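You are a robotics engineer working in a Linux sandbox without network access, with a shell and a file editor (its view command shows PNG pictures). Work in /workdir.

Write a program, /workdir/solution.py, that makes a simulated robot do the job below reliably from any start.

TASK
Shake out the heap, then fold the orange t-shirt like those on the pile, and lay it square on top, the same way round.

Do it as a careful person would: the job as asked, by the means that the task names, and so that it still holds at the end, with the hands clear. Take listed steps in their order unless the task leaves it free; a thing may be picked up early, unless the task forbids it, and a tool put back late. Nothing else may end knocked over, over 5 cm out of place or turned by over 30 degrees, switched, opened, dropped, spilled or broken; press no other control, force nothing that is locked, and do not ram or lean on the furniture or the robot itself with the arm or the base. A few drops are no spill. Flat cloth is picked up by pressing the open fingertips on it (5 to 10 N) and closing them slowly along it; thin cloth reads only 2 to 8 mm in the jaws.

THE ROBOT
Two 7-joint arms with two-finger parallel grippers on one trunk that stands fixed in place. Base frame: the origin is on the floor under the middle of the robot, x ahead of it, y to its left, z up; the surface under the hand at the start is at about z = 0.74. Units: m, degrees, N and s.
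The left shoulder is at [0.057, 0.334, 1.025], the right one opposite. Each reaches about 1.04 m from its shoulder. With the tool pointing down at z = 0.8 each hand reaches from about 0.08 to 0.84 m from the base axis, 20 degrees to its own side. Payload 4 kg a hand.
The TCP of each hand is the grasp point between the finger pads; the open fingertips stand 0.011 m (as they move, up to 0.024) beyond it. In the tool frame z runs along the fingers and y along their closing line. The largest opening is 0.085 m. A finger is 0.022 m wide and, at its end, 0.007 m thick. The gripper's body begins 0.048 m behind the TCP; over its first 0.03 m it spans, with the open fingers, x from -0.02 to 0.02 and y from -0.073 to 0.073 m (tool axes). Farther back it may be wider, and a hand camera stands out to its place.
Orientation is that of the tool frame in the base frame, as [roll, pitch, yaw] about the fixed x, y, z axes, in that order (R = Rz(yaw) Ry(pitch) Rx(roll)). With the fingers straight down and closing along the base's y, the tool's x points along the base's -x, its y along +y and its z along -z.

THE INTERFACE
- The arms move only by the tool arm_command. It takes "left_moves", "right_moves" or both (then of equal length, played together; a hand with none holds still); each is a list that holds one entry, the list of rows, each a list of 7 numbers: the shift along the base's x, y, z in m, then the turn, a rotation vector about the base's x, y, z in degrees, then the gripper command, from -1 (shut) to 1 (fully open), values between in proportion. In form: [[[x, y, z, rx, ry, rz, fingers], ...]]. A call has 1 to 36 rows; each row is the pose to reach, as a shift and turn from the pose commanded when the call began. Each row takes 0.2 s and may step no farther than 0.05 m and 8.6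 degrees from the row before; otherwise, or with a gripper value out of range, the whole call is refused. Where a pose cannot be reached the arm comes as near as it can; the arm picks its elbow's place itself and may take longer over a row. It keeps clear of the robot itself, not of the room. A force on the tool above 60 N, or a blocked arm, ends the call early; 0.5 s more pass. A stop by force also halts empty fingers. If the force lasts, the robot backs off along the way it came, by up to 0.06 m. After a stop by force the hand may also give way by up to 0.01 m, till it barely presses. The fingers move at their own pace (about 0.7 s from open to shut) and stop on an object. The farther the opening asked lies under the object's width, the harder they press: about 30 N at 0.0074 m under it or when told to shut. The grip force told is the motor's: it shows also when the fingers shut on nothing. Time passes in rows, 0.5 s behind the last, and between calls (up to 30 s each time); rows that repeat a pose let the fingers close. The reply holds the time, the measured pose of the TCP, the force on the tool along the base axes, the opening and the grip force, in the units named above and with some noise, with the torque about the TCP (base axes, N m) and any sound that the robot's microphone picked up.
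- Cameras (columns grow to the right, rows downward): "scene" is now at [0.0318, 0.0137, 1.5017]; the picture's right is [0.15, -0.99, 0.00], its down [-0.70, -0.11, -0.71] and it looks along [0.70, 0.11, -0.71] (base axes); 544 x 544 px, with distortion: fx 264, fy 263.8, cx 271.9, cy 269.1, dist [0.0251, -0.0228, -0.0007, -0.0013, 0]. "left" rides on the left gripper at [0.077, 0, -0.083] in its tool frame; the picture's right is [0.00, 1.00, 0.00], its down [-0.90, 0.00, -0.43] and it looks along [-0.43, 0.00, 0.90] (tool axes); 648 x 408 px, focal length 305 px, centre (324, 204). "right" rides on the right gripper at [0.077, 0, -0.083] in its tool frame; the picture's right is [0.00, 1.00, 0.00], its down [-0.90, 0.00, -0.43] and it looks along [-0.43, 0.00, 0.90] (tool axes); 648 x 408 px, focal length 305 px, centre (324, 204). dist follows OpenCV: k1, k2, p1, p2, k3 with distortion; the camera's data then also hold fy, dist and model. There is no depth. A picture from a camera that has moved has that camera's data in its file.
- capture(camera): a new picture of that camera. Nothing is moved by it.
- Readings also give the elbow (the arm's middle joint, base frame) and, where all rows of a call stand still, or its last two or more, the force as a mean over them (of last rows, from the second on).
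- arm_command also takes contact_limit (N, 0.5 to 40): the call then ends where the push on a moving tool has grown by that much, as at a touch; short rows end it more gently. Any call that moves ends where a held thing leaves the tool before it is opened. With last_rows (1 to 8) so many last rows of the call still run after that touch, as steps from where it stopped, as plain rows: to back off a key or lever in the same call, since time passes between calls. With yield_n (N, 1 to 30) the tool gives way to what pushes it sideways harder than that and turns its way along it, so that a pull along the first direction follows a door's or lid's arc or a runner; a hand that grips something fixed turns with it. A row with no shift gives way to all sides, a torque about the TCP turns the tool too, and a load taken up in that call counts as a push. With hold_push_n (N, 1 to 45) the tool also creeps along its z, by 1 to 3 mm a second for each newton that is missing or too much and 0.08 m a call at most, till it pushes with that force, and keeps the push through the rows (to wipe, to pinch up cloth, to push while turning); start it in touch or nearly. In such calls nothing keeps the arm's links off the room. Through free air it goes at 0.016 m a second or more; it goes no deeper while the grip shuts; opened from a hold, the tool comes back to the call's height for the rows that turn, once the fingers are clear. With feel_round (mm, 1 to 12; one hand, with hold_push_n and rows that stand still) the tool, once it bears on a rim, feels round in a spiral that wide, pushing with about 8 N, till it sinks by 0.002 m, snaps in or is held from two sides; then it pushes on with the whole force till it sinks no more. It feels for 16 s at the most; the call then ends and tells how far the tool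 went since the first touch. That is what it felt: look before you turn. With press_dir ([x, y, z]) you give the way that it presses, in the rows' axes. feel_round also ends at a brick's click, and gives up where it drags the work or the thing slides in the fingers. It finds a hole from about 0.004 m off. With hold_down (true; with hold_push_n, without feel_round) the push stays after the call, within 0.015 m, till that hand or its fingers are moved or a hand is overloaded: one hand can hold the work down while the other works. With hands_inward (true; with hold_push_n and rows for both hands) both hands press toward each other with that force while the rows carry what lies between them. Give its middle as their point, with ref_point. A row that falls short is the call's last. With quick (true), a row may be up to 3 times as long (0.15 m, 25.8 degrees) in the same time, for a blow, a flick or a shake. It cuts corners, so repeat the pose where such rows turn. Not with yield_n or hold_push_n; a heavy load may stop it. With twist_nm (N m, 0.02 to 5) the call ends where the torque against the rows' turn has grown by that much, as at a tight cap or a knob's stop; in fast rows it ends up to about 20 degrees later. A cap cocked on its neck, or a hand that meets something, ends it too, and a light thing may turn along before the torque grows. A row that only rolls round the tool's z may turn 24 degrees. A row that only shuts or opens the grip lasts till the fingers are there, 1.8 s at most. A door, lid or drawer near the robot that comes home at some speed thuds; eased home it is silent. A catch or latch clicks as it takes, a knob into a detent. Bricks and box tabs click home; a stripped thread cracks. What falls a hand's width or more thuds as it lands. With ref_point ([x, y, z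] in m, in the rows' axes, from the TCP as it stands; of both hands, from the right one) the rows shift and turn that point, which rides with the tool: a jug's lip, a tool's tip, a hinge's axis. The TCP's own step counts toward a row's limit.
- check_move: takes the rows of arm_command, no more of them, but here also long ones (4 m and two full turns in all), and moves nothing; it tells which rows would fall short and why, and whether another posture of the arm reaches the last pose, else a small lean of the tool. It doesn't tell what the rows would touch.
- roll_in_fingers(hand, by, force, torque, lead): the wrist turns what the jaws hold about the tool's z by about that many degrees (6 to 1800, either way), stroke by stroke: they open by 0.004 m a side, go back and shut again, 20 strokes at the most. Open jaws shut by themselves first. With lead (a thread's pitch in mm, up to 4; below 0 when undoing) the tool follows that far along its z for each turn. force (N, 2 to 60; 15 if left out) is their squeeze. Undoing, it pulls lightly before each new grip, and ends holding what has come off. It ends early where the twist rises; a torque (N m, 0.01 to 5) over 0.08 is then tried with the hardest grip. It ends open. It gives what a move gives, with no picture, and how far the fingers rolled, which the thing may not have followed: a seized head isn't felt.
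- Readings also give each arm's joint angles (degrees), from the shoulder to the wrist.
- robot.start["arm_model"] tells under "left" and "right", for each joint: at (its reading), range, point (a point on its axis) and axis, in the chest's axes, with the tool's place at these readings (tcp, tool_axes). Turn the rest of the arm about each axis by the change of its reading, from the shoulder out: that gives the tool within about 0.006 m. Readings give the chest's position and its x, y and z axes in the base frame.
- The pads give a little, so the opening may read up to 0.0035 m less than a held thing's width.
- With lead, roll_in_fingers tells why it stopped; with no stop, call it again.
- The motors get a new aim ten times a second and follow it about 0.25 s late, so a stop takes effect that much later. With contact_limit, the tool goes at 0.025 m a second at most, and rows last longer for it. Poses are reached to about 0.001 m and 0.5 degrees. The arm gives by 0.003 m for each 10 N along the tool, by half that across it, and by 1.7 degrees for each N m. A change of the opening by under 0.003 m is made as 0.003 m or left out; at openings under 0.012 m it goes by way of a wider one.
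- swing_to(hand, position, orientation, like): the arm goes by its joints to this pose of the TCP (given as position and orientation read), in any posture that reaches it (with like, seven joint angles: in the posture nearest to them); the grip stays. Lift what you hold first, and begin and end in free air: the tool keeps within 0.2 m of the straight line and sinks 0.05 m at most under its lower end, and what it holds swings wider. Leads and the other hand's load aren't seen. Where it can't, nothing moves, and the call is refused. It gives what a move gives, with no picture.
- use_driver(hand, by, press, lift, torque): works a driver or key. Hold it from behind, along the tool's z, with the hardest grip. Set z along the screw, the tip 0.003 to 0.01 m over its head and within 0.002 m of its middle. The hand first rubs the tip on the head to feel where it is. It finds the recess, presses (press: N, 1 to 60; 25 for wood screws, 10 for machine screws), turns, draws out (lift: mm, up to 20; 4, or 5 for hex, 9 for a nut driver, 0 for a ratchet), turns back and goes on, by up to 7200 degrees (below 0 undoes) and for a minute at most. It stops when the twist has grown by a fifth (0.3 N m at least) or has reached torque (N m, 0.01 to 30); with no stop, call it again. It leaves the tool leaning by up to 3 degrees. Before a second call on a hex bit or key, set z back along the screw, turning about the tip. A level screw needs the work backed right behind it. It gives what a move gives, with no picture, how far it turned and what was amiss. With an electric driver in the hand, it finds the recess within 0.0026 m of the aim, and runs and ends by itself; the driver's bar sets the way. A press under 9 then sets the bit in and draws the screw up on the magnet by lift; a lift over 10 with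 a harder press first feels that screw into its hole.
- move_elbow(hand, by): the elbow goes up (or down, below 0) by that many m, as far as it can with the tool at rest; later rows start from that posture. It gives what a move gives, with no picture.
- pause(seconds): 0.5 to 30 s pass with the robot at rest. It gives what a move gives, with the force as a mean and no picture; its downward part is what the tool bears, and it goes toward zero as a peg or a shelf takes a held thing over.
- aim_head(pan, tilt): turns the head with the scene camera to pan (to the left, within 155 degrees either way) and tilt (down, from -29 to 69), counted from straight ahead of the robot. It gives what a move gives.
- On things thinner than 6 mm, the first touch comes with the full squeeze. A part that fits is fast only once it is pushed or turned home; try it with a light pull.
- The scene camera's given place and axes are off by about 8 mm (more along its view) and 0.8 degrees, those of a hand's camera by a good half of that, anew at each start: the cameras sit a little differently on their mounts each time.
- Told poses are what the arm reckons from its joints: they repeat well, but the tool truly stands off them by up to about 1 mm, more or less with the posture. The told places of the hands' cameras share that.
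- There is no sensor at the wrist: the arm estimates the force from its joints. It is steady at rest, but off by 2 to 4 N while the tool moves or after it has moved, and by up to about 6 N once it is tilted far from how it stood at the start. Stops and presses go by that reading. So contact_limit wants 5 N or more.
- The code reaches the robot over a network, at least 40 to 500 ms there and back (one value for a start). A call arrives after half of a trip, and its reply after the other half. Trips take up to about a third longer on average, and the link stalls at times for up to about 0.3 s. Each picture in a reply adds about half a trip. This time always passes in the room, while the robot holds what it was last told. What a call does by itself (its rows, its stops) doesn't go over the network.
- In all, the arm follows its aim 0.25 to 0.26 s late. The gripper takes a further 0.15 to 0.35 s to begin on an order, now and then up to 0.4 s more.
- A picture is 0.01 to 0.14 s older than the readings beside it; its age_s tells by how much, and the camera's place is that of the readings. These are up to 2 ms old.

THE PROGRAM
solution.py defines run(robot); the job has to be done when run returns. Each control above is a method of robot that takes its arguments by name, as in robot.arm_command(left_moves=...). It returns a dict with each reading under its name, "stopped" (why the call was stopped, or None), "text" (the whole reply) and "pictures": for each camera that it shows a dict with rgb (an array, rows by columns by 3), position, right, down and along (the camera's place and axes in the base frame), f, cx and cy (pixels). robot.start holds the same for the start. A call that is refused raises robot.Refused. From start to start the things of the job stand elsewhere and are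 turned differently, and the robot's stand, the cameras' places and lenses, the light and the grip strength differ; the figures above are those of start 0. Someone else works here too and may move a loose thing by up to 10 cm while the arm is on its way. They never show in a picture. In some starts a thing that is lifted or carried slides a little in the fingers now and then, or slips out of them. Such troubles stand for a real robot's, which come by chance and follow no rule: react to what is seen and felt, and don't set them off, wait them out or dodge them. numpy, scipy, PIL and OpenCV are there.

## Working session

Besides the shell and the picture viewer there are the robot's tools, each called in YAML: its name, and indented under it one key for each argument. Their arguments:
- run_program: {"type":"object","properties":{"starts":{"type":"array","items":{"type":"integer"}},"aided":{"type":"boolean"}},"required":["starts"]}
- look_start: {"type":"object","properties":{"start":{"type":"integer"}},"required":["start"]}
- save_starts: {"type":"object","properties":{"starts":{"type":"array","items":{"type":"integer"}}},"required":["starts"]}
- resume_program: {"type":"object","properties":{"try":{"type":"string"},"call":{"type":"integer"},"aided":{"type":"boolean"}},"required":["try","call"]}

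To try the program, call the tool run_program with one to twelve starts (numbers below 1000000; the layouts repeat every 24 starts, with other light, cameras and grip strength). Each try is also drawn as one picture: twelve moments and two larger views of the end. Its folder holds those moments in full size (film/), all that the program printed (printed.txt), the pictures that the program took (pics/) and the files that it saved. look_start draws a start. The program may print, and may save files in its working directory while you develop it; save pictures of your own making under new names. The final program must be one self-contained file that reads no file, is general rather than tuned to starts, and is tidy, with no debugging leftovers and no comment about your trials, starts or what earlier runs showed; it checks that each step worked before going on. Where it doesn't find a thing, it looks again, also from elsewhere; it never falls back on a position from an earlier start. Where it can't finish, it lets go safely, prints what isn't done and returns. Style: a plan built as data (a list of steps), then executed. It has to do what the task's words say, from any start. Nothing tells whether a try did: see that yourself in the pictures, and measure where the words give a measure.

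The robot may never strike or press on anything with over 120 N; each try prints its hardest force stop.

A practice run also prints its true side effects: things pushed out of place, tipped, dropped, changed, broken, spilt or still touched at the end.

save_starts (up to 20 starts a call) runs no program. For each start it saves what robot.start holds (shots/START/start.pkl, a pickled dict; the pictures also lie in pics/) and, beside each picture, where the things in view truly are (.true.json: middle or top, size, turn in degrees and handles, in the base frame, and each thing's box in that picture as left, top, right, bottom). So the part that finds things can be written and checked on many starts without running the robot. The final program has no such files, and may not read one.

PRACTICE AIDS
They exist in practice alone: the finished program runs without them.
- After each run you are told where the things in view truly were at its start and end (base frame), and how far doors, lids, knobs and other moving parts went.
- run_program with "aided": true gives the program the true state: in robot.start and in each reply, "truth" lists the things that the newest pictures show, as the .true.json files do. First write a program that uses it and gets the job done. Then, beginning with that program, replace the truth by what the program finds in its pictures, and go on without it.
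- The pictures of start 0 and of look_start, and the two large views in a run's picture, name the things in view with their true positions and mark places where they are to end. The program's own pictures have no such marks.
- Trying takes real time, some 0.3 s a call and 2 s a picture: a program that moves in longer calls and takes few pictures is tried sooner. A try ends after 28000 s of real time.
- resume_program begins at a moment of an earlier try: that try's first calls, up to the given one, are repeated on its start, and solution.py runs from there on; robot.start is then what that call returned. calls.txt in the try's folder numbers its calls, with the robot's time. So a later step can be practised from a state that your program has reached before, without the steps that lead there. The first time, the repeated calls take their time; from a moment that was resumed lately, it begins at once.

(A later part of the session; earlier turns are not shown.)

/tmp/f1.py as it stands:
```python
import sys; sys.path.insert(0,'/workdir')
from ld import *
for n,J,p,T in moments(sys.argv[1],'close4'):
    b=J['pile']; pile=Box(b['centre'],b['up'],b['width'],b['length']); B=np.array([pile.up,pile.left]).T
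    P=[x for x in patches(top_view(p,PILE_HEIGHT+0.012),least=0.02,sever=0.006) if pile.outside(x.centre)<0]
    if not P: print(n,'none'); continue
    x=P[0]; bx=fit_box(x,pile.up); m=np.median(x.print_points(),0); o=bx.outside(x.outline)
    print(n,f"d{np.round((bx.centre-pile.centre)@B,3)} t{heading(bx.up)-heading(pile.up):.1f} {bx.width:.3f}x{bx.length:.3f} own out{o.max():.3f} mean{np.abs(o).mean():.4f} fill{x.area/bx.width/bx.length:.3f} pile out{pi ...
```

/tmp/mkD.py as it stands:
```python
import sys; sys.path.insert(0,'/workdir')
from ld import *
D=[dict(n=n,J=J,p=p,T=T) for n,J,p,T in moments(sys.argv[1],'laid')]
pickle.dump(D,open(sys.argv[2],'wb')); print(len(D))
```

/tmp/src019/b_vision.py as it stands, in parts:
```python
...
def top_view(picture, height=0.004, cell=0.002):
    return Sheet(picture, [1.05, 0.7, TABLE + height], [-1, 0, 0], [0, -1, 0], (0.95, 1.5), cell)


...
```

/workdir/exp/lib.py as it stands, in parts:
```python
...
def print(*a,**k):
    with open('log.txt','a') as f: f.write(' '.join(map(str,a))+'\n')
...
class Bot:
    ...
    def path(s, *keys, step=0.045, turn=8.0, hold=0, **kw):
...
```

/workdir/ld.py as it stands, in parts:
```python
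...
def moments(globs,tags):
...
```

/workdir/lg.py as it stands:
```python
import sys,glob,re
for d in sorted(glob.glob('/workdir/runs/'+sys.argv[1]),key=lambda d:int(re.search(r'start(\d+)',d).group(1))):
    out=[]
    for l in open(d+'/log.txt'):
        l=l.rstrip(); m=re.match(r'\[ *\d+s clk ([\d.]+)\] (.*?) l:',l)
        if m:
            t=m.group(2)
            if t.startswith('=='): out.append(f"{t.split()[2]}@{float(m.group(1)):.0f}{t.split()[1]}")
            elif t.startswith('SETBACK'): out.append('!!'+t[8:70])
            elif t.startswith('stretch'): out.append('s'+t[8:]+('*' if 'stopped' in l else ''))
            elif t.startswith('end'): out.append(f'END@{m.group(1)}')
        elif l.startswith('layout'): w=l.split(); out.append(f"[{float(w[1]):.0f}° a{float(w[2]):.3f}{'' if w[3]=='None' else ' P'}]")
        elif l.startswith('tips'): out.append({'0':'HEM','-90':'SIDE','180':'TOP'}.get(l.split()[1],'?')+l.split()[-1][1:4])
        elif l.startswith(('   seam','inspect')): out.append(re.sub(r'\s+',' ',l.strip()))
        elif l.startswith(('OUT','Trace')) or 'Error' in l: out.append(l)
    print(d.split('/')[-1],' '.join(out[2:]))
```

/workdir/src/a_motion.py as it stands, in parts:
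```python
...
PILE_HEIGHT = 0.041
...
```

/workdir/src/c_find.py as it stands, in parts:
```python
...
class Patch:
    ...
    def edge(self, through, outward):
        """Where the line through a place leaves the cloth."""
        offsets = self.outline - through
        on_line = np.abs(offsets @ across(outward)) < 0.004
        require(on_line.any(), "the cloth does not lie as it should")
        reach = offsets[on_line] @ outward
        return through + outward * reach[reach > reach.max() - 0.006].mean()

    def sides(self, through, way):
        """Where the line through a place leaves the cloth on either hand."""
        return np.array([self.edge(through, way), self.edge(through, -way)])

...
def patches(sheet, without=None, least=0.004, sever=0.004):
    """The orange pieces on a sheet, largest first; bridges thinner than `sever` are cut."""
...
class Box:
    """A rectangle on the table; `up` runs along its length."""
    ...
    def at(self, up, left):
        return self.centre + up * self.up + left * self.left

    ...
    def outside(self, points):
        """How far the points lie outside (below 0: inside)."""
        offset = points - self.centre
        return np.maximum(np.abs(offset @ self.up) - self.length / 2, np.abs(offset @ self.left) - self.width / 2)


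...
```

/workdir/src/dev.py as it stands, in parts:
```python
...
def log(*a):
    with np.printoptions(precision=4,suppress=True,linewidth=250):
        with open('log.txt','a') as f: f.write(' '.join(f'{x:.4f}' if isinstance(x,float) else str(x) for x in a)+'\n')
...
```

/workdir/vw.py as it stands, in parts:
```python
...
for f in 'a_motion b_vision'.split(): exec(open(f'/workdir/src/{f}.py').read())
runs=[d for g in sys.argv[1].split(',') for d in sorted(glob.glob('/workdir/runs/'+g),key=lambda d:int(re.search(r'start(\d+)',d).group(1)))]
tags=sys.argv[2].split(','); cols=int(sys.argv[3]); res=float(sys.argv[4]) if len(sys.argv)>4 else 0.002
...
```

```bash
cd /workdir; python lg.py '020_*'; python /tmp/f1.py '020_*'; python /tmp/mkD.py '020_*' /tmp/D20.pkl; python /tmp/v6.py /tmp/D20.pkl None 0.0034
```

```text
020_start24 shake_out@72#32 s0.458 open_out@124#50 [102° a0.131] TOP.31 s0.355 [168° a0.163 P] HEM.28 !!#65 the fingers did not get hold of the cloth open_out@180#70 [168° a0.162 P] HEM.28 !!#73 the fingers did not get hold of the cloth pick_up@200#78 shake_out@209#84 s0.459 open_out@258#102 [-36° a0.111] TOP.48 !!#105 the fingers did not get hold of the cloth pick_up@280#110 shake_out@289#116 s0.461 open_out@338#134 [-36° a0.097] TOP.49 [-24° a0.062] TOP.45 s0.459 [-150° a0.076] retrail@404#0 s0.460 [-48° a0.107] retrail@463#0 s0.460 [180° a0.134] OUT OF TIME
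020_start26 shake_out@66#32 s0.458 open_out@115#50 [108° a0.136] HEM.32 s0.329 [0° a0.164 P] SIDE.40 s0.423 [-78° a0.166] SIDE.39 s0.416 [-84° a0.169 P] seam 0.0020 0.4748 0.1846 0.1711 0.1414 fold_first_side@215#88 s0.429 fold_second_side@245#99 fold_in_half@263#106 stack@287#115 inspect@317#126 inspect 0.2189 0.2416 0.0129 0.0204 -0.0201 0.0067 END@321.4
020_start28 shake_out@68#32 s0.386* open_out@122#51 [90° a0.102] retrail@122#0 s0.460 [-54° a0.110] TOP.50 [180° a0.129] HEM.30 s0.305* [0° a0.156] SIDE.35 s0.386 [-72° a0.151 P] TOP.45 [180° a0.134] HEM.32 s0.331 [6° a0.169 P] SIDE.39 !!#139 the fingers did not get hold of the cloth open_out@358#144 [6° a0.166 P] SIDE.38 s0.404 [-72° a0.167] SIDE.40 s0.424 [-90° a0.169 P] seam 0.0009 0.4786 0.1834 0.1704 0.1488 fold_first_side@420#169 s0.432 fold_second_side@448#180 fold_in_half@467#187 stack@490#196 inspect@516#206 inspect 0.2135 0.2415 0.0066 0.0180 -0.0320 0.0065 END@521.8
020_start29 shake_out@69#33 s0.430* open_out@122#51 [96° a0.112] retrail@122#0 s0.447* [-36° a0.100] TOP.50 [-174° a0.139] HEM.32 s0.330 [0° a0.172] SIDE.38 !!#102 the fingers did not get hold of the cloth open_out@255#107 [6° a0.170] SIDE.37 s0.401 [-78° a0.163 P] seam 0.0018 0.4694 0.1841 0.1711 0.1581 fold_first_side@287#120 s0.427 fold_second_side@316#131 !!#132 the first side is not folded as it should be open_out@320#135 [-90° a0.150] SIDE.39 s0.422 [-78° a0.177 P] seam 0.0091 0.4833 0.1551 0.1549 0.1438 fold_first_side@352#149 s0.437 fold_second_side@381#160 !!#161 the first side is not folded as it should be pick_up@385#164 shake_out@394#170 s0.459 open_out@439#188 [-48° a0.101] TOP.49 !!#192 the cloth slipped out of the fingers pick_up@449#192 shake_out@449#192 s0.460 open_out@497#212 [174° a0.130] HEM.32 !!#215 the fingers did not get hold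 of the cloth open_out@518#220 [174° a0.128] HEM.31 !!#223 the fingers did not get hold of the cloth pick_up@538#228 OUT OF TIME
020_start32 shake_out@66#32 s0.458 open_out@117#50 [102° a0.114] HEM.27 s0.295* [0° a0.126 P] SIDE.37 s0.404 [-84° a0.169] SIDE.39 s0.424 [-84° a0.160 P] seam 0.0011 0.4697 0.1903 0.1782 0.1426 fold_first_side@210#87 s0.435 fold_second_side@238#98 fold_in_half@255#105 stack@277#114 inspect@302#124 inspect 0.2120 0.2436 0.0100 0.0184 -0.0225 0.0046 END@304.9
020_start37 shake_out@75#32 s0.454 open_out@131#50 [102° a0.113] retrail@131#0 s0.459 [-132° a0.072] HEM.26 s0.328 [36° a0.064] TOP.40 s0.445 [-168° a0.109] HEM.30 s0.328 [-12° a0.163] SIDE.38 s0.410 [-78° a0.166 P] seam 0.0033 0.4652 0.1862 0.1847 0.1526 fold_first_side@341#125 s0.421 fold_second_side@374#136 fold_in_half@394#143 stack@419#152 inspect@448#162 inspect 0.2171 0.2478 0.0115 0.0209 -0.0197 -0.0077 END@453.6
020_start38 shake_out@79#32 s0.457 open_out@134#50 [72° a0.065] retrail@134#0 s0.459 [174° a0.127] HEM.31 s0.329 [0° a0.168] SIDE.34 s0.373 [-72° a0.175 P] seam 0.0017 0.4750 0.1755 0.1692 0.1490 SIDE.39 s0.421 [-84° a0.166] SIDE.39 s0.415 [-84° a0.167 P] seam 0.0045 0.4859 0.1610 0.1492 0.1437 fold_first_side@352#125 s0.425 fold_second_side@386#136 fold_in_half@406#143 stack@431#152 inspect@459#162 inspect 0.2079 0.2448 0.0084 0.0192 -0.0246 0.0044 END@464.3
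020_start40 shake_out@71#32 s0.458 open_out@125#50 [114° a0.102] HEM.28 s0.302* [0° a0.149] SIDE.35 s0.381 [-78° a0.159 P] retrail@196#0 s0.461 [-48° a0.107] TOP.48 [180° a0.127] HEM.31 s0.331 [-6° a0.172] SIDE.36 s0.386 [-72° a0.178 P] seam 0.0023 0.4726 0.1787 0.1759 0.1521 SIDE.39 s0.417 [-84° a0.166] SIDE.39 s0.420 [-84° a0.163 P] seam 0.0048 0.4799 0.1574 0.1485 0.1439 fold_first_side@424#160 s0.427 fold_second_side@455#171 !!#172 the first side is not folded as it should be open_out@459#175 [-90° a0.142] SIDE.38 s0.403 [-78° a0.165 P] seam 0.0159 0.4741 0.1299 0.1314 0.1355 SIDE.38 s0.411 [-84° a0.162] OUT OF TIME
020_start42 shake_out@72#32 s0.416* open_out@127#50 [96° a0.110] HEM.23 s0.311 [0° a0.139 P] SIDE.33 s0.361 [-84° a0.151] TOP.46 [180° a0.123] HEM.31 s0.329 [0° a0.147] SIDE.33 s0.365 [-84° a0.156 P] seam 0.0062 0.4219 0.1582 0.1564 0.1442 SIDE.33 s0.362 [-84° a0.142] SIDE.36 s0.390 [-78° a0.162 P] seam 0.0103 0.4657 0.1523 0.1472 0.1370 fold_first_side@371#136 s0.422 fold_second_side@402#147 fold_in_half@420#154 stack@444#163 inspect@474#174 inspect 0.2085 0.2478 0.0112 0.0249 -0.0162 0.0108 END@479.3
020_start44 shake_out@70#32 s0.260* open_out@118#50 [150° a0.065] HEM.31 s0.330 [6° a0.115] retrail@150#0 s0.460 [174° a0.124] HEM.30 s0.312* [6° a0.150 P] SIDE.36 s0.388 [-78° a0.149] SIDE.33 s0.355 [-84° a0.143 P] TOP.39 s0.409* [-174° a0.133] HEM.31 s0.327 [6° a0.155 P] SIDE.34 s0.355* [-72° a0.162] SIDE.34 s0.353* [-72° a0.149 P] seam 0.0031 0.4727 0.1787 0.1668 0.1390 fold_first_side@441#174 s0.433 fold_second_side@471#185 fold_in_half@489#192 stack@513#201 inspect@540#211 inspect 0.2182 0.2413 0.0127 0.0181 -0.0129 0.0014 END@544.6
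020_start45 shake_out@74#33 s0.442* open_out@128#51 [72° a0.081] retrail@128#0 s0.463 [180° a0.128] HEM.31 s0.332 [-6° a0.173] SIDE.36 s0.393 [-72° a0.179 P] seam 0.0022 0.4826 0.1688 0.1690 0.1536 SIDE.39 s0.427 [-84° a0.172] SIDE.39 s0.426 [-84° a0.171 P] seam 0.0041 0.4773 0.1919 0.1744 0.1461 fold_first_side@318#125 s0.437 fold_second_side@348#136 fold_in_half@366#143 stack@390#152 inspect@416#162 inspect 0.2080 0.2385 0.0097 0.0154 -0.0295 0.0007 END@420.9
020_start46 shake_out@76#32 s0.439* open_out@133#50 [96° a0.110] HEM.22 s0.234* [0° a0.134 P] SIDE.38 s0.408 [-78° a0.154] SIDE.38 s0.414 [-78° a0.163 P] seam 0.0045 0.4686 0.1753 0.1735 0.1432 fold_first_side@244#87 s0.429 fold_second_side@278#98 fold_in_half@298#105 stack@323#114 inspect@352#124 inspect 0.2152 0.2407 0.0102 0.0159 -0.0248 -0.0061 END@356.8
020.26#128 d[ 0.002 -0.004] t-1.1 0.219x0.242 own out0.013 mean0.0044 fill0.993 pile out0.020 print[-0.02   0.007]
020.28#208 d[-0.007  0.001] t0.8 0.213x0.242 own out0.007 mean0.0031 fill1.002 pile out0.018 print[-0.032  0.006]
020.32#126 d[-0.002 -0.006] t-1.3 0.212x0.244 own out0.010 mean0.0029 fill1.003 pile out0.018 print[-0.022  0.005]
020.37#164 d[-0.001  0.003] t0.4 0.217x0.248 own out0.012 mean0.0038 fill0.994 pile out0.021 print[-0.02  -0.008]
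020.38#164 d[0.002 0.   ] t-1.7 0.208x0.245 own out0.008 mean0.0024 fill1.001 pile out0.019 print[-0.025  0.005]
020.42#176 d[ 0.001 -0.008] t-3.4 0.209x0.248 own out0.011 mean0.0027 fill1.007 pile out0.025 print[-0.016  0.012]
020.44#213 d[-0.001 -0.003] t-0.6 0.218x0.241 own out0.013 mean0.0031 fill1.014 pile out0.018 print[-0.013  0.002]
020.45#164 d[-0.003 -0.002] t-2.6 0.208x0.238 own out0.010 mean0.0032 fill1.010 pile out0.015 print[-0.029  0.002]
020.46#126 d[-0.001 -0.001] t-0.5 0.215x0.241 own out0.010 mean0.0028 fill1.000 pile out0.016 print[-0.025 -0.006]
90
```

View /workdir/view/a.png

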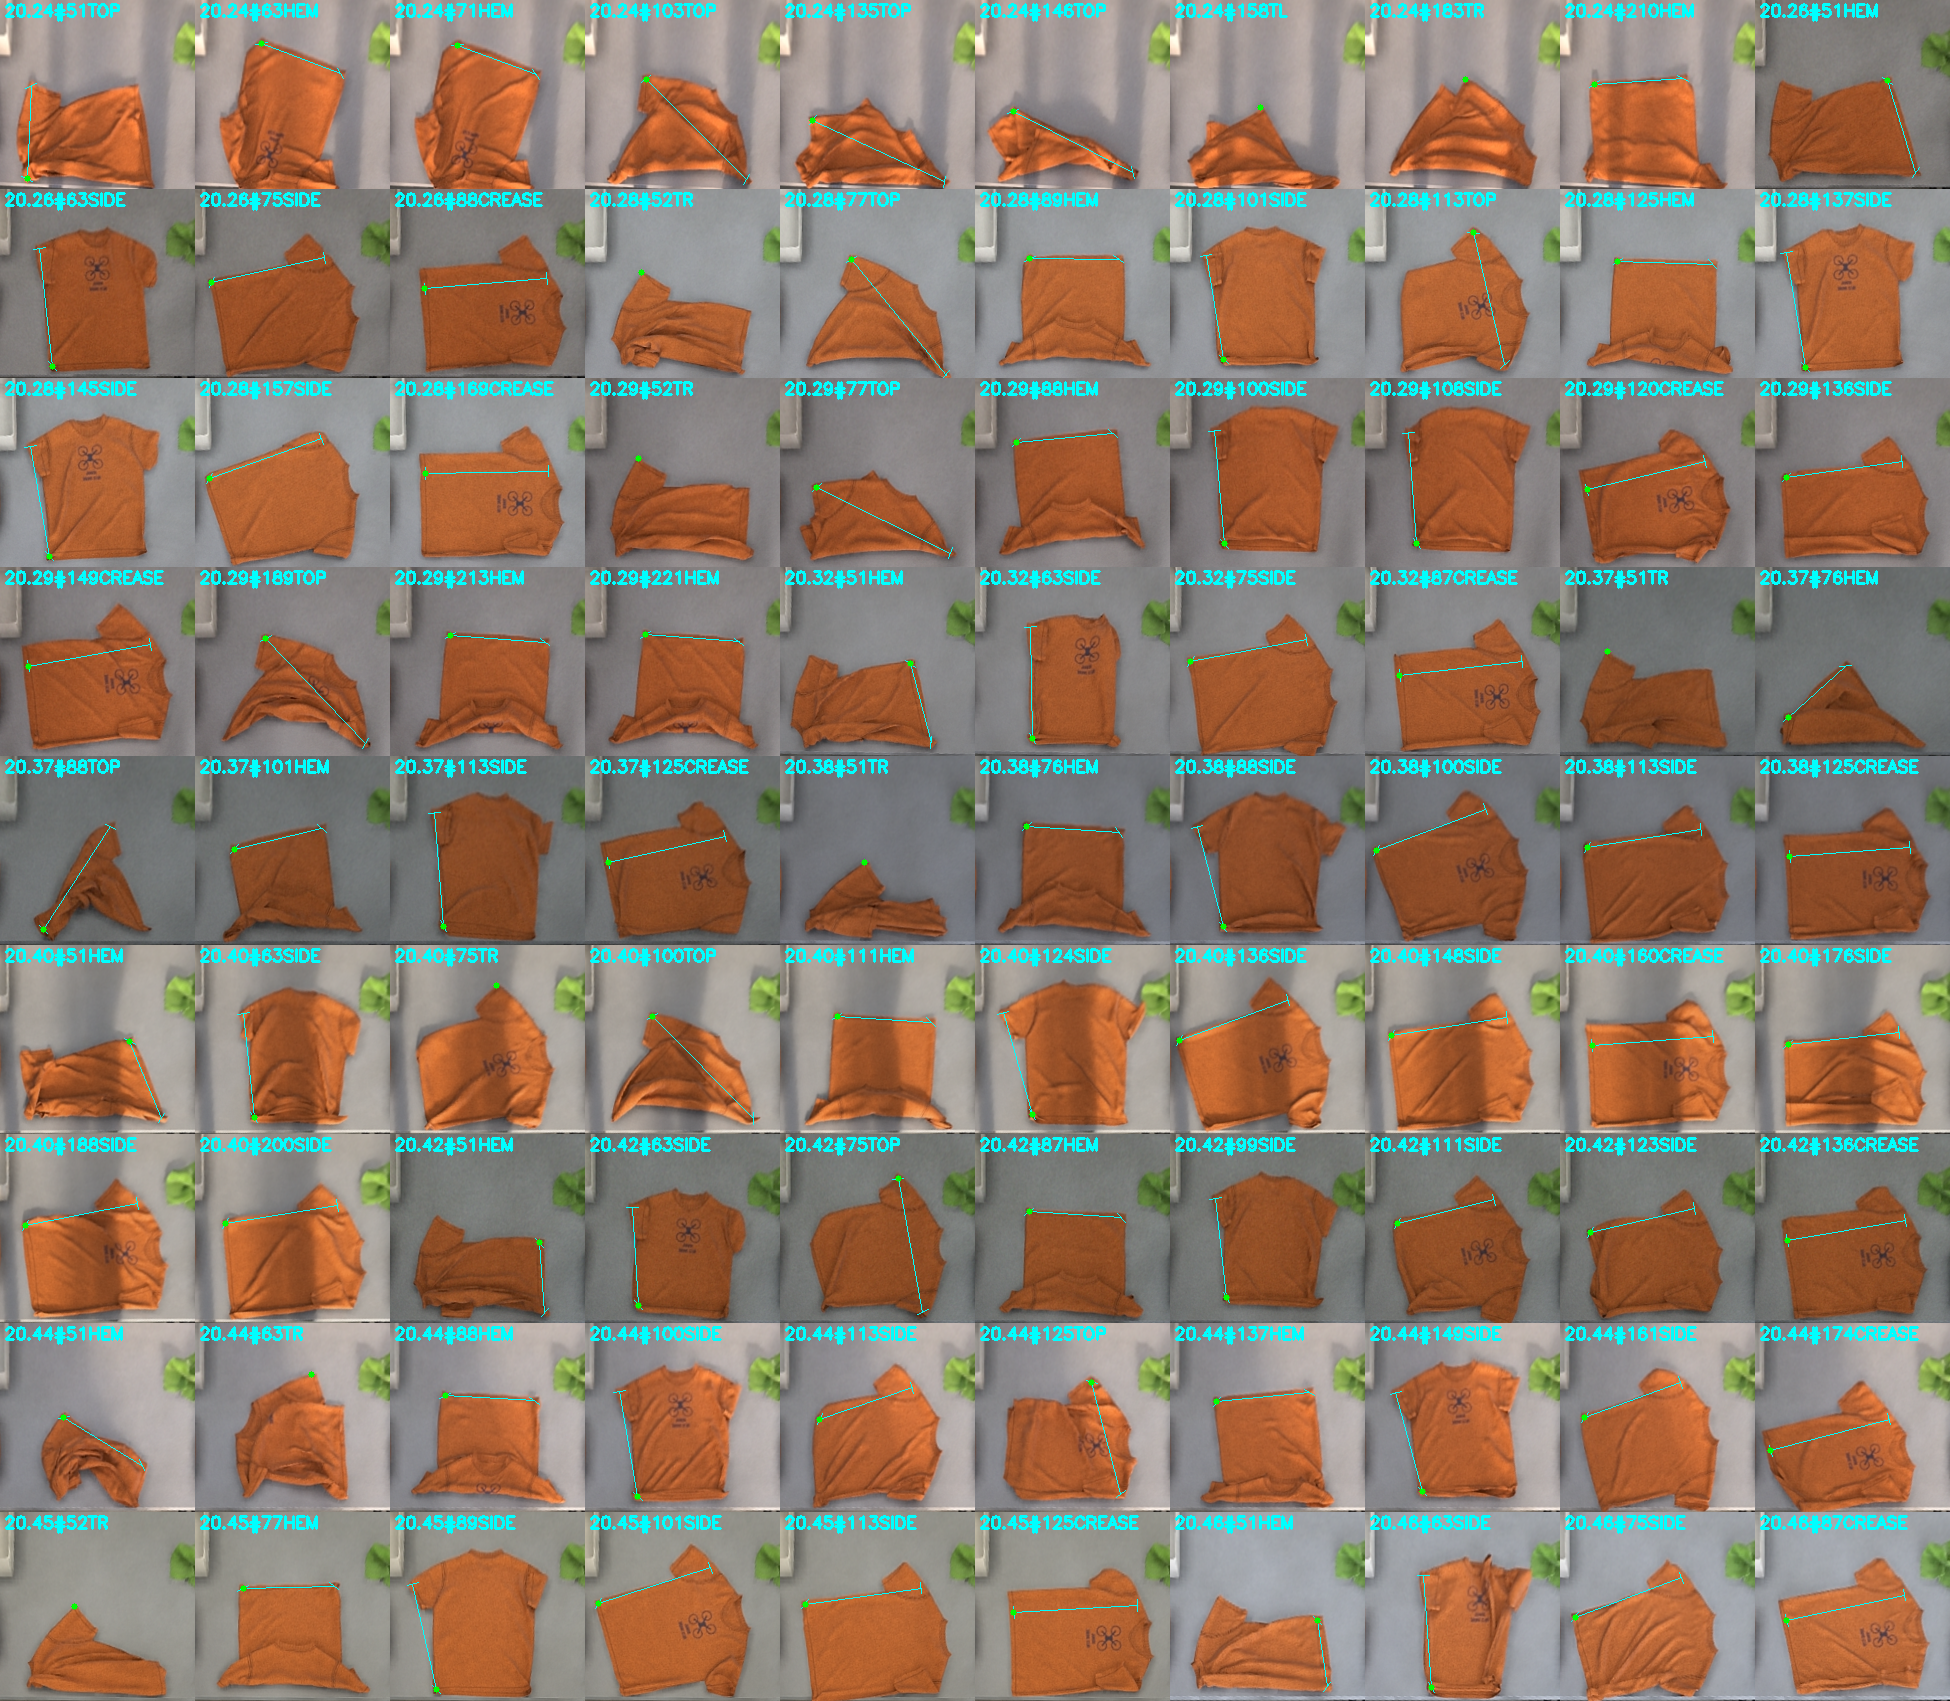

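```bash
cd /workdir; for s in 24 28 29 40; do echo "=== $s"; grep -E "^pile " runs/020_start$s/log.txt; grep -B4 "SETBACK" runs/020_start$s/log.txt | grep -v "^    T" | sed -E 's/array//g; s/np.float64//g; s/^\[ *[0-9]+s //' | cut -c1-230; done
```

```text
=== 24
pile [0.5058 0.3215] 8.9054 0.1992 0.2474 front 0.2760 1325
layout 168.0000 0.1629 [ 0.384 -0.042]
tips 0 [(([ 0.7636, -0.0168]), ([-0.2   ,  0.9798])), (([ 0.66  , -0.2858]), ([0.8223, 0.5691]))] 0.2883
clk 164.5] down l:[0.762, -0.018, 0.765] F[-0.1, 2.3, -0.5] g0.0403 r:[0.661, -0.285, 0.764] F[-0.9, -1.2, 4.3] g0.0403 
clk 165.9] closed l:[0.762, -0.017, 0.767] F[0.0, 1.7, -1.4] g0.0000 r:[0.662, -0.284, 0.766] F[-0.6, -0.6, 1.9] g0.0023 
clk 165.9] SETBACK #65 the fingers did not get hold of the cloth l:[0.762, -0.017, 0.767] F[0.0, 1.7, -1.4] g0.0000 r:[0.662, -0.284, 0.766] F[-0.6, -0.6, 1.9] g0.0023 
--
layout 168.0000 0.1623 [ 0.384 -0.042]
tips 0 [(([ 0.7574, -0.0213]), ([-0.094 ,  0.9956])), (([ 0.6586, -0.2875]), ([0.8477, 0.5305]))] 0.2839
clk 184.6] down l:[0.757, -0.022, 0.765] F[0.9, 1.7, 0.4] g0.0399 r:[0.659, -0.287, 0.764] F[-0.7, -1.7, 4.3] g0.0403 
clk 186.2] closed l:[0.756, -0.022, 0.766] F[0.7, 1.1, 1.2] g0.0000 r:[0.66, -0.287, 0.766] F[0.6, -0.8, 3.5] g0.0023 
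clk 186.2] SETBACK #73 the fingers did not get hold of the cloth l:[0.756, -0.022, 0.766] F[0.7, 1.1, 1.2] g0.0000 r:[0.66, -0.287, 0.766] F[0.6, -0.8, 3.5] g0.0023 
--
layout -36.0000 0.1106 None
tips 180 [(([0.6424, 0.0013]), ([-0.6236,  0.7818])), (([ 0.2993, -0.3414]), ([ 0.8544, -0.5197]))] 0.4849
clk 264.1] down l:[0.643, -0.0, 0.765] F[-0.5, 1.8, 3.4] g0.0399 r:[0.3, -0.342, 0.766] F[-0.7, -2.4, 9.4] g0.0403 
clk 265.6] closed l:[0.643, 0.001, 0.767] F[0.1, 2.2, 3.6] g0.0026 r:[0.3, -0.342, 0.767] F[0.9, -3.2, 7.8] g0.0000 
clk 265.6] SETBACK #105 the fingers did not get hold of the cloth l:[0.643, 0.001, 0.767] F[0.1, 2.2, 3.6] g0.0026 r:[0.3, -0.342, 0.767] F[0.9, -3.2, 7.8] g0.0000 
=== 28
pile [0.4252 0.2484] 2.4615 0.1991 0.2276 front 0.1960 538
layout 6.0000 0.1687 [ 0.584 -0.156]
tips -90 [(([ 0.2443, -0.0222]), ([-0.7253, -0.6884])), (([0.6332, 0.0411]), ([-0.1605,  0.987 ]))] 0.3940
clk 343.4] down l:[0.244, -0.023, 0.764] F[0.9, -0.2, 5.8] g0.0404 r:[0.637, 0.042, 0.782] F[-6.3, -8.1, 26.0] g0.0412 
clk 344.9] closed l:[0.245, -0.023, 0.766] F[1.6, -0.5, 4.0] g0.0052 r:[0.636, 0.046, 0.779] F[-3.9, 6.4, 20.0] g0.0000 
clk 344.9] SETBACK #139 the fingers did not get hold of the cloth l:[0.245, -0.023, 0.766] F[1.6, -0.5, 4.0] g0.0052 r:[0.636, 0.046, 0.779] F[-3.9, 6.4, 20.0] g0.0000 
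=== 29
pile [0.4104 0.3409] -0.1546 0.2017 0.2292 front 0.2020 547
layout 0.0000 0.1716 None
tips -90 [(([0.2861, 0.0604]), ([-0.7602, -0.6497])), (([0.6705, 0.0935]), ([-0.0847,  0.9964]))] 0.3859
clk 241.4] down l:[0.287, 0.06, 0.765] F[-1.1, 2.4, 12.8] g0.0356 r:[0.672, 0.094, 0.766] F[1.2, 2.3, 3.4] g0.0405 
clk 243.1] closed l:[0.286, 0.06, 0.766] F[-0.6, 2.9, 10.1] g0.0059 r:[0.672, 0.093, 0.768] F[-0.2, 2.3, 3.0] g0.0000 
clk 243.1] SETBACK #102 the fingers did not get hold of the cloth l:[0.286, 0.06, 0.766] F[-0.6, 2.9, 10.1] g0.0059 r:[0.672, 0.093, 0.768] F[-0.2, 2.3, 3.0] g0.0000 
--
clk 315.7] #132 pic32 fold1 l:[0.5, 0.45, 1.03] F[-3.4, -0.2, 1.3] g0.0853 r:[0.501, -0.45, 1.03] F[-1.1, 2.1, 1.4] g0.0848 
second [ 0.2544 -0.0959] 0.5729 0.0019 [([0.526 , 0.1321]), ([ 0.637 , -0.1841])] [(0.27387481279920745), (0.3816894222034988)] collar 0.1235 False
   far seam (([0.524, 0.146]), ([ 0.0929, -0.9957]), (0.004586128780338563))
clk 315.7] SETBACK #132 the first side is not folded as it should be l:[0.5, 0.45, 1.03] F[-3.4, -0.2, 1.3] g0.0853 r:[0.501, -0.45, 1.03] F[-1.1, 2.1, 1.4] g0.0848 
--
clk 381.0] #161 pic37 fold1 l:[0.501, 0.451, 1.03] F[-1.1, -0.7, -1.5] g0.0853 r:[0.5, -0.451, 1.03] F[-2.6, 2.9, 0.3] g0.0853 
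second [ 0.2649 -0.0821] 4.3987 0.0014 [([0.5425, 0.1506]), ([ 0.647 , -0.1591])] [(0.294638415552684), (0.37505469463333085)] collar 0.1265 False
   far seam (([0.534, 0.168]), ([ 0.1061, -0.9944]), (0.007267861793125005))
clk 381.0] SETBACK #161 the first side is not folded as it should be l:[0.501, 0.451, 1.03] F[-1.1, -0.7, -1.5] g0.0853 r:[0.5, -0.451, 1.03] F[-2.6, 2.9, 0.3] g0.0853 
--
layout -48.0000 0.1007 None
tips 180 [(([0.6068, 0.0038]), ([-0.4423,  0.8969])), (([ 0.2502, -0.3348]), ([ 0.8963, -0.4435]))] 0.4917
clk 443.8] down l:[0.607, 0.003, 0.765] F[-2.5, 2.3, 5.7] g0.0408 r:[0.251, -0.333, 0.767] F[-0.4, 4.4, 13.2] g0.0405 
clk 445.1] closed l:[0.608, 0.003, 0.767] F[-1.8, 1.3, 5.7] g0.0027 r:[0.251, -0.332, 0.768] F[-3.4, 4.1, 11.3] g0.0016 
clk 449.3] SETBACK #192 the cloth slipped out of the fingers l:[0.546, 0.133, 1.242] F[-0.5, 1.1, -2.9] g0.0027 r:[0.461, -0.338, 1.242] F[-0.6, 2.0, -0.2] g0.0000 stopped in row 17 (right hand): the held thing left the tool
--
layout 174.0000 0.1303 None
tips 0 [(([0.6163, 0.0393]), ([-0.5469,  0.8372])), (([ 0.5947, -0.2808]), ([0.654 , 0.7565]))] 0.3209
clk 501.7] down l:[0.617, 0.038, 0.764] F[-0.3, 1.8, 3.1] g0.0408 r:[0.594, -0.28, 0.762] F[-0.8, 2.7, 1.5] g0.0408 
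clk 503.1] closed l:[0.617, 0.039, 0.766] F[-1.7, 1.9, 3.2] g0.0027 r:[0.595, -0.281, 0.764] F[-0.5, 1.5, 0.0] g0.0000 
clk 503.1] SETBACK #215 the fingers did not get hold of the cloth l:[0.617, 0.039, 0.766] F[-1.7, 1.9, 3.2] g0.0027 r:[0.595, -0.281, 0.764] F[-0.5, 1.5, 0.0] g0.0000 
--
layout 174.0000 0.1284 None
tips 0 [(([0.6199, 0.0385]), ([-0.6052,  0.7961])), (([ 0.5962, -0.2795]), ([0.6105, 0.792 ]))] 0.3189
clk 522.3] down l:[0.62, 0.038, 0.764] F[-2.5, 0.7, 2.6] g0.0405 r:[0.596, -0.279, 0.762] F[-2.1, 0.6, 2.3] g0.0408 
clk 523.6] closed l:[0.621, 0.038, 0.766] F[-2.7, 0.5, 2.9] g0.0027 r:[0.596, -0.279, 0.764] F[-2.1, 1.0, 1.0] g0.0000 
clk 523.6] SETBACK #223 the fingers did not get hold of the cloth l:[0.621, 0.038, 0.766] F[-2.7, 0.5, 2.9] g0.0027 r:[0.596, -0.279, 0.764] F[-2.1, 1.0, 1.0] g0.0000 
=== 40
pile [0.4722 0.1559] 2.7468 0.1984 0.2295 front 0.2440 849
clk 454.8] #172 pic39 fold1 l:[0.5, 0.45, 1.03] F[1.1, -1.3, 1.4] g0.0851 r:[0.5, -0.595, 1.029] F[-0.4, -0.2, 1.1] g0.0847 
second [ 0.272  -0.2801] -0.0000 0.0010 [([ 0.556, -0.062]), ([ 0.6347, -0.368 ])] [(0.28400000000000003), (0.3626666666666667)] collar 0.1225 False
   far seam (([ 0.552, -0.046]), ([ 0.0665, -0.9978]), (0.0004716802564413078))
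clk 454.8] SETBACK #172 the first side is not folded as it should be l:[0.5, 0.45, 1.03] F[1.1, -1.3, 1.4] g0.0851 r:[0.5, -0.595, 1.029] F[-0.4, -0.2, 1.1] g0.0847 
```

```bash
cd /workdir; python vw.py '020_*' fold1 4 0.0014; grep -hE "^second" runs/020_*/log.txt | sed -E 's/array//g; s/np.float64//g; s/([0-9]\.[0-9]{4})[0-9]+/\1/g'
```

```text
second [ 0.2756 -0.2346] -1.1458 0.0013 [([ 0.56 , -0.014]), ([ 0.627 , -0.3297])] [(0.2799), (0.3532)] collar 0.1075 False
second [ 0.2395 -0.1963] -1.0416 0.0009 [([0.526 , 0.0219]), ([ 0.593 , -0.2998])] [(0.2825), (0.3553)] collar 0.1035 False
second [ 0.2544 -0.0959] 0.5729 0.0019 [([0.526 , 0.1321]), ([ 0.637 , -0.1841])] [(0.2738), (0.3816)] collar 0.1235 False
second [ 0.2649 -0.0821] 4.3987 0.0014 [([0.5425, 0.1506]), ([ 0.647 , -0.1591])] [(0.2946), (0.3750)] collar 0.1265 False
second [ 0.31  -0.081] -0.0000 0.0013 [([0.582, 0.142]), ([ 0.6495, -0.172 ])] [(0.272), (0.3394)] collar 0.1005 False
second [ 0.3748 -0.2614] -1.7624 0.0022 [([ 0.648, -0.046]), ([ 0.732 , -0.3536])] [(0.2665), (0.3598)] collar 0.1095 False
second [ 0.322  -0.2196] -0.0000 0.0014 [([ 0.606, -0.002]), ([ 0.68 , -0.306])] [(0.2840), (0.358)] collar 0.1165 False
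second [ 0.272  -0.2801] -0.0000 0.0010 [([ 0.556, -0.062]), ([ 0.6347, -0.368 ])] [(0.2840), (0.3626)] collar 0.1225 False
second [ 0.2656 -0.1784] 0.9963 0.0015 [([0.542 , 0.0361]), ([ 0.607 , -0.2643])] [(0.2801), (0.3398)] collar 0.1025 False
second [ 0.3286 -0.1817] 1.7624 0.0015 [([0.581 , 0.0442]), ([ 0.68  , -0.2644])] [(0.2592), (0.3486)] collar 0.1075 False
second [ 0.3655 -0.1187] -0.9548 0.0013 [([0.65  , 0.0999]), ([ 0.7185, -0.2198])] [(0.2808), (0.3546)] collar 0.0965 False
second [ 0.3758 -0.1866] -2.6719 0.0019 [([0.656 , 0.0358]), ([ 0.7325, -0.2812])] [(0.2695), (0.3607)] collar 0.1135 False
```

View /workdir/view/a.png

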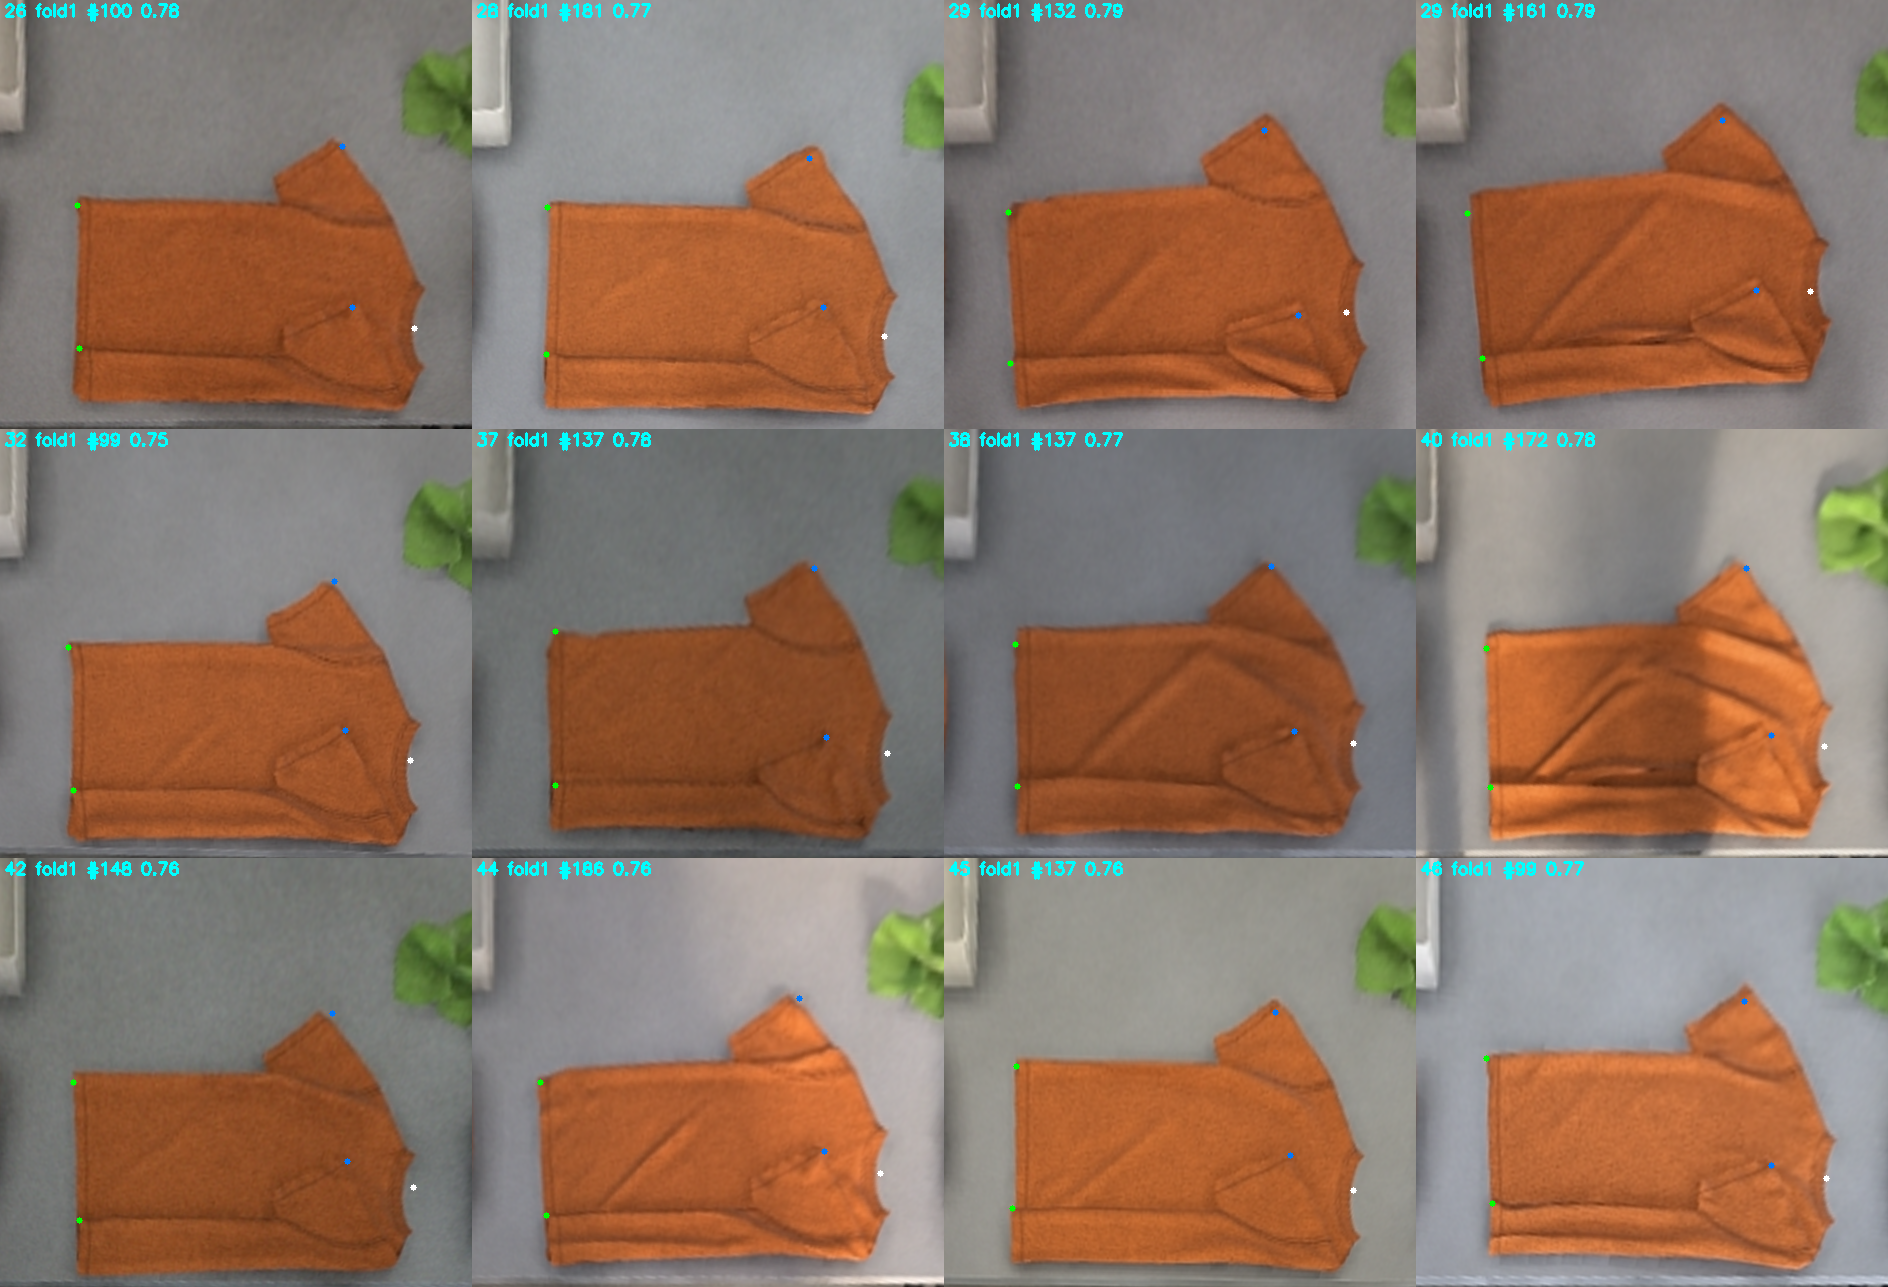

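```bash
cd /workdir; python vw.py '020_*' close4:p 5 0.0015; cat > /tmp/f2.py <<'EOF'
import sys; sys.path.insert(0,'/workdir')
from ld import *
for n,J,p,T in moments(sys.argv[1],'close4'):
    b=J['pile']; pile=Box(b['centre'],b['up'],b['width'],b['length'])
    x=[x for x in patches(top_view(p,PILE_HEIGHT+0.012),least=0.02,sever=0.006) if pile.outside(x.centre)<0][0]
    nk=np.array(T['neck'][:2]); w=[]
    for a in (0.07,0,-0.08):
        s=x.sides(pile.at(a,0),pile.left); w.append(np.round((s-pile.centre)@pile.left,3))
    col=re.findall(r'collar ([\d.]+)',open(glob.glob('/workdir/runs/'+n[:3]+'_start'+n[4:].split('#')[0])[0]+'/log.txt').read())
    print(n,'collar meas',col[-1],'neck',np.round([(nk-pile.centre)@pile.up,(nk-pile.centre)@pile.left],3),'sides',*w,'neck off',round((nk-pile.centre)@pile.left-w[0].mean(),3),'len',np.round([(x.edge(pile.at(0,l),k*pile.up)-pile.centre)@pile.up for l in (0.08,-0.08) for k in (1,-1)],3))
EOF
python /tmp/f2.py '019_*,020_*'
```

```text
019.1#129 collar meas 0.1150 neck [ 0.116 -0.016] sides [ 0.113 -0.122] [ 0.105 -0.114] [ 0.101 -0.11 ] neck off -0.011 len [ 0.118 -0.126  0.115 -0.124]
019.6#140 collar meas 0.1080 neck [ 0.129 -0.006] sides [ 0.123 -0.102] [ 0.118 -0.105] [ 0.107 -0.101] neck off -0.017 len [ 0.123 -0.124  0.132 -0.113]
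019.7#140 collar meas 0.1190 neck [ 0.11 -0.01] sides [ 0.129 -0.115] [ 0.123 -0.113] [ 0.099 -0.107] neck off -0.017 len [ 0.118 -0.128  0.108 -0.13 ]
019.9#192 collar meas 0.1030 neck [0.116 0.001] sides [ 0.109 -0.104] [ 0.105 -0.102] [ 0.103 -0.1  ] neck off -0.001 len [ 0.115 -0.118  0.121 -0.12 ]
019.10#165 collar meas 0.1080 neck [ 0.102 -0.017] sides [ 0.111 -0.115] [ 0.105 -0.108] [ 0.1   -0.102] neck off -0.015 len [ 0.119 -0.125  0.109 -0.125]
019.11#127 collar meas 0.1150 neck [ 0.11  -0.006] sides [ 0.107 -0.107] [ 0.101 -0.108] [ 0.1   -0.107] neck off -0.006 len [ 0.116 -0.124  0.12  -0.118]
019.12#128 collar meas 0.1040 neck [ 0.117 -0.02 ] sides [ 0.102 -0.106] [ 0.094 -0.106] [ 0.089 -0.107] neck off -0.018 len [ 0.118 -0.118  0.12  -0.125]
020.26#128 collar meas 0.1075 neck [ 0.12  -0.011] sides [ 0.114 -0.121] [ 0.105 -0.115] [ 0.107 -0.103] neck off -0.007 len [ 0.117 -0.089  0.123 -0.122]
020.28#208 collar meas 0.1035 neck [0.108 0.005] sides [ 0.115 -0.107] [ 0.111 -0.106] [ 0.103 -0.105] neck off 0.001 len [ 0.116 -0.131  0.108 -0.127]
020.32#126 collar meas 0.1005 neck [ 0.12  -0.013] sides [ 0.104 -0.117] [ 0.1   -0.112] [ 0.1   -0.107] neck off -0.007 len [ 0.118 -0.121  0.121 -0.105]
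020.37#164 collar meas 0.1095 neck [ 0.122 -0.005] sides [ 0.118 -0.109] [ 0.112 -0.106] [ 0.105 -0.102] neck off -0.009 len [ 0.119 -0.127  0.122 -0.126]
020.38#164 collar meas 0.1165 neck [ 0.124 -0.023] sides [ 0.103 -0.107] [ 0.105 -0.105] [ 0.1   -0.098] neck off -0.021 len [ 0.117 -0.118  0.124 -0.122]
020.42#176 collar meas 0.1025 neck [ 0.13 -0.02] sides [ 0.1   -0.117] [ 0.097 -0.115] [ 0.098 -0.106] neck off -0.012 len [ 0.12  -0.117  0.125 -0.128]
020.44#213 collar meas 0.1075 neck [ 0.119 -0.017] sides [ 0.118 -0.114] [ 0.11  -0.112] [ 0.103 -0.099] neck off -0.019 len [ 0.118 -0.121  0.119 -0.123]
020.45#164 collar meas 0.0965 neck [ 0.11  -0.026] sides [ 0.108 -0.114] [ 0.102 -0.107] [ 0.106 -0.096] neck off -0.023 len [ 0.118 -0.12   0.117 -0.126]
020.46#126 collar meas 0.1135 neck [ 0.118 -0.022] sides [ 0.109 -0.111] [ 0.108 -0.109] [ 0.094 -0.105] neck off -0.021 len [ 0.119 -0.123  0.127 -0.121]
```

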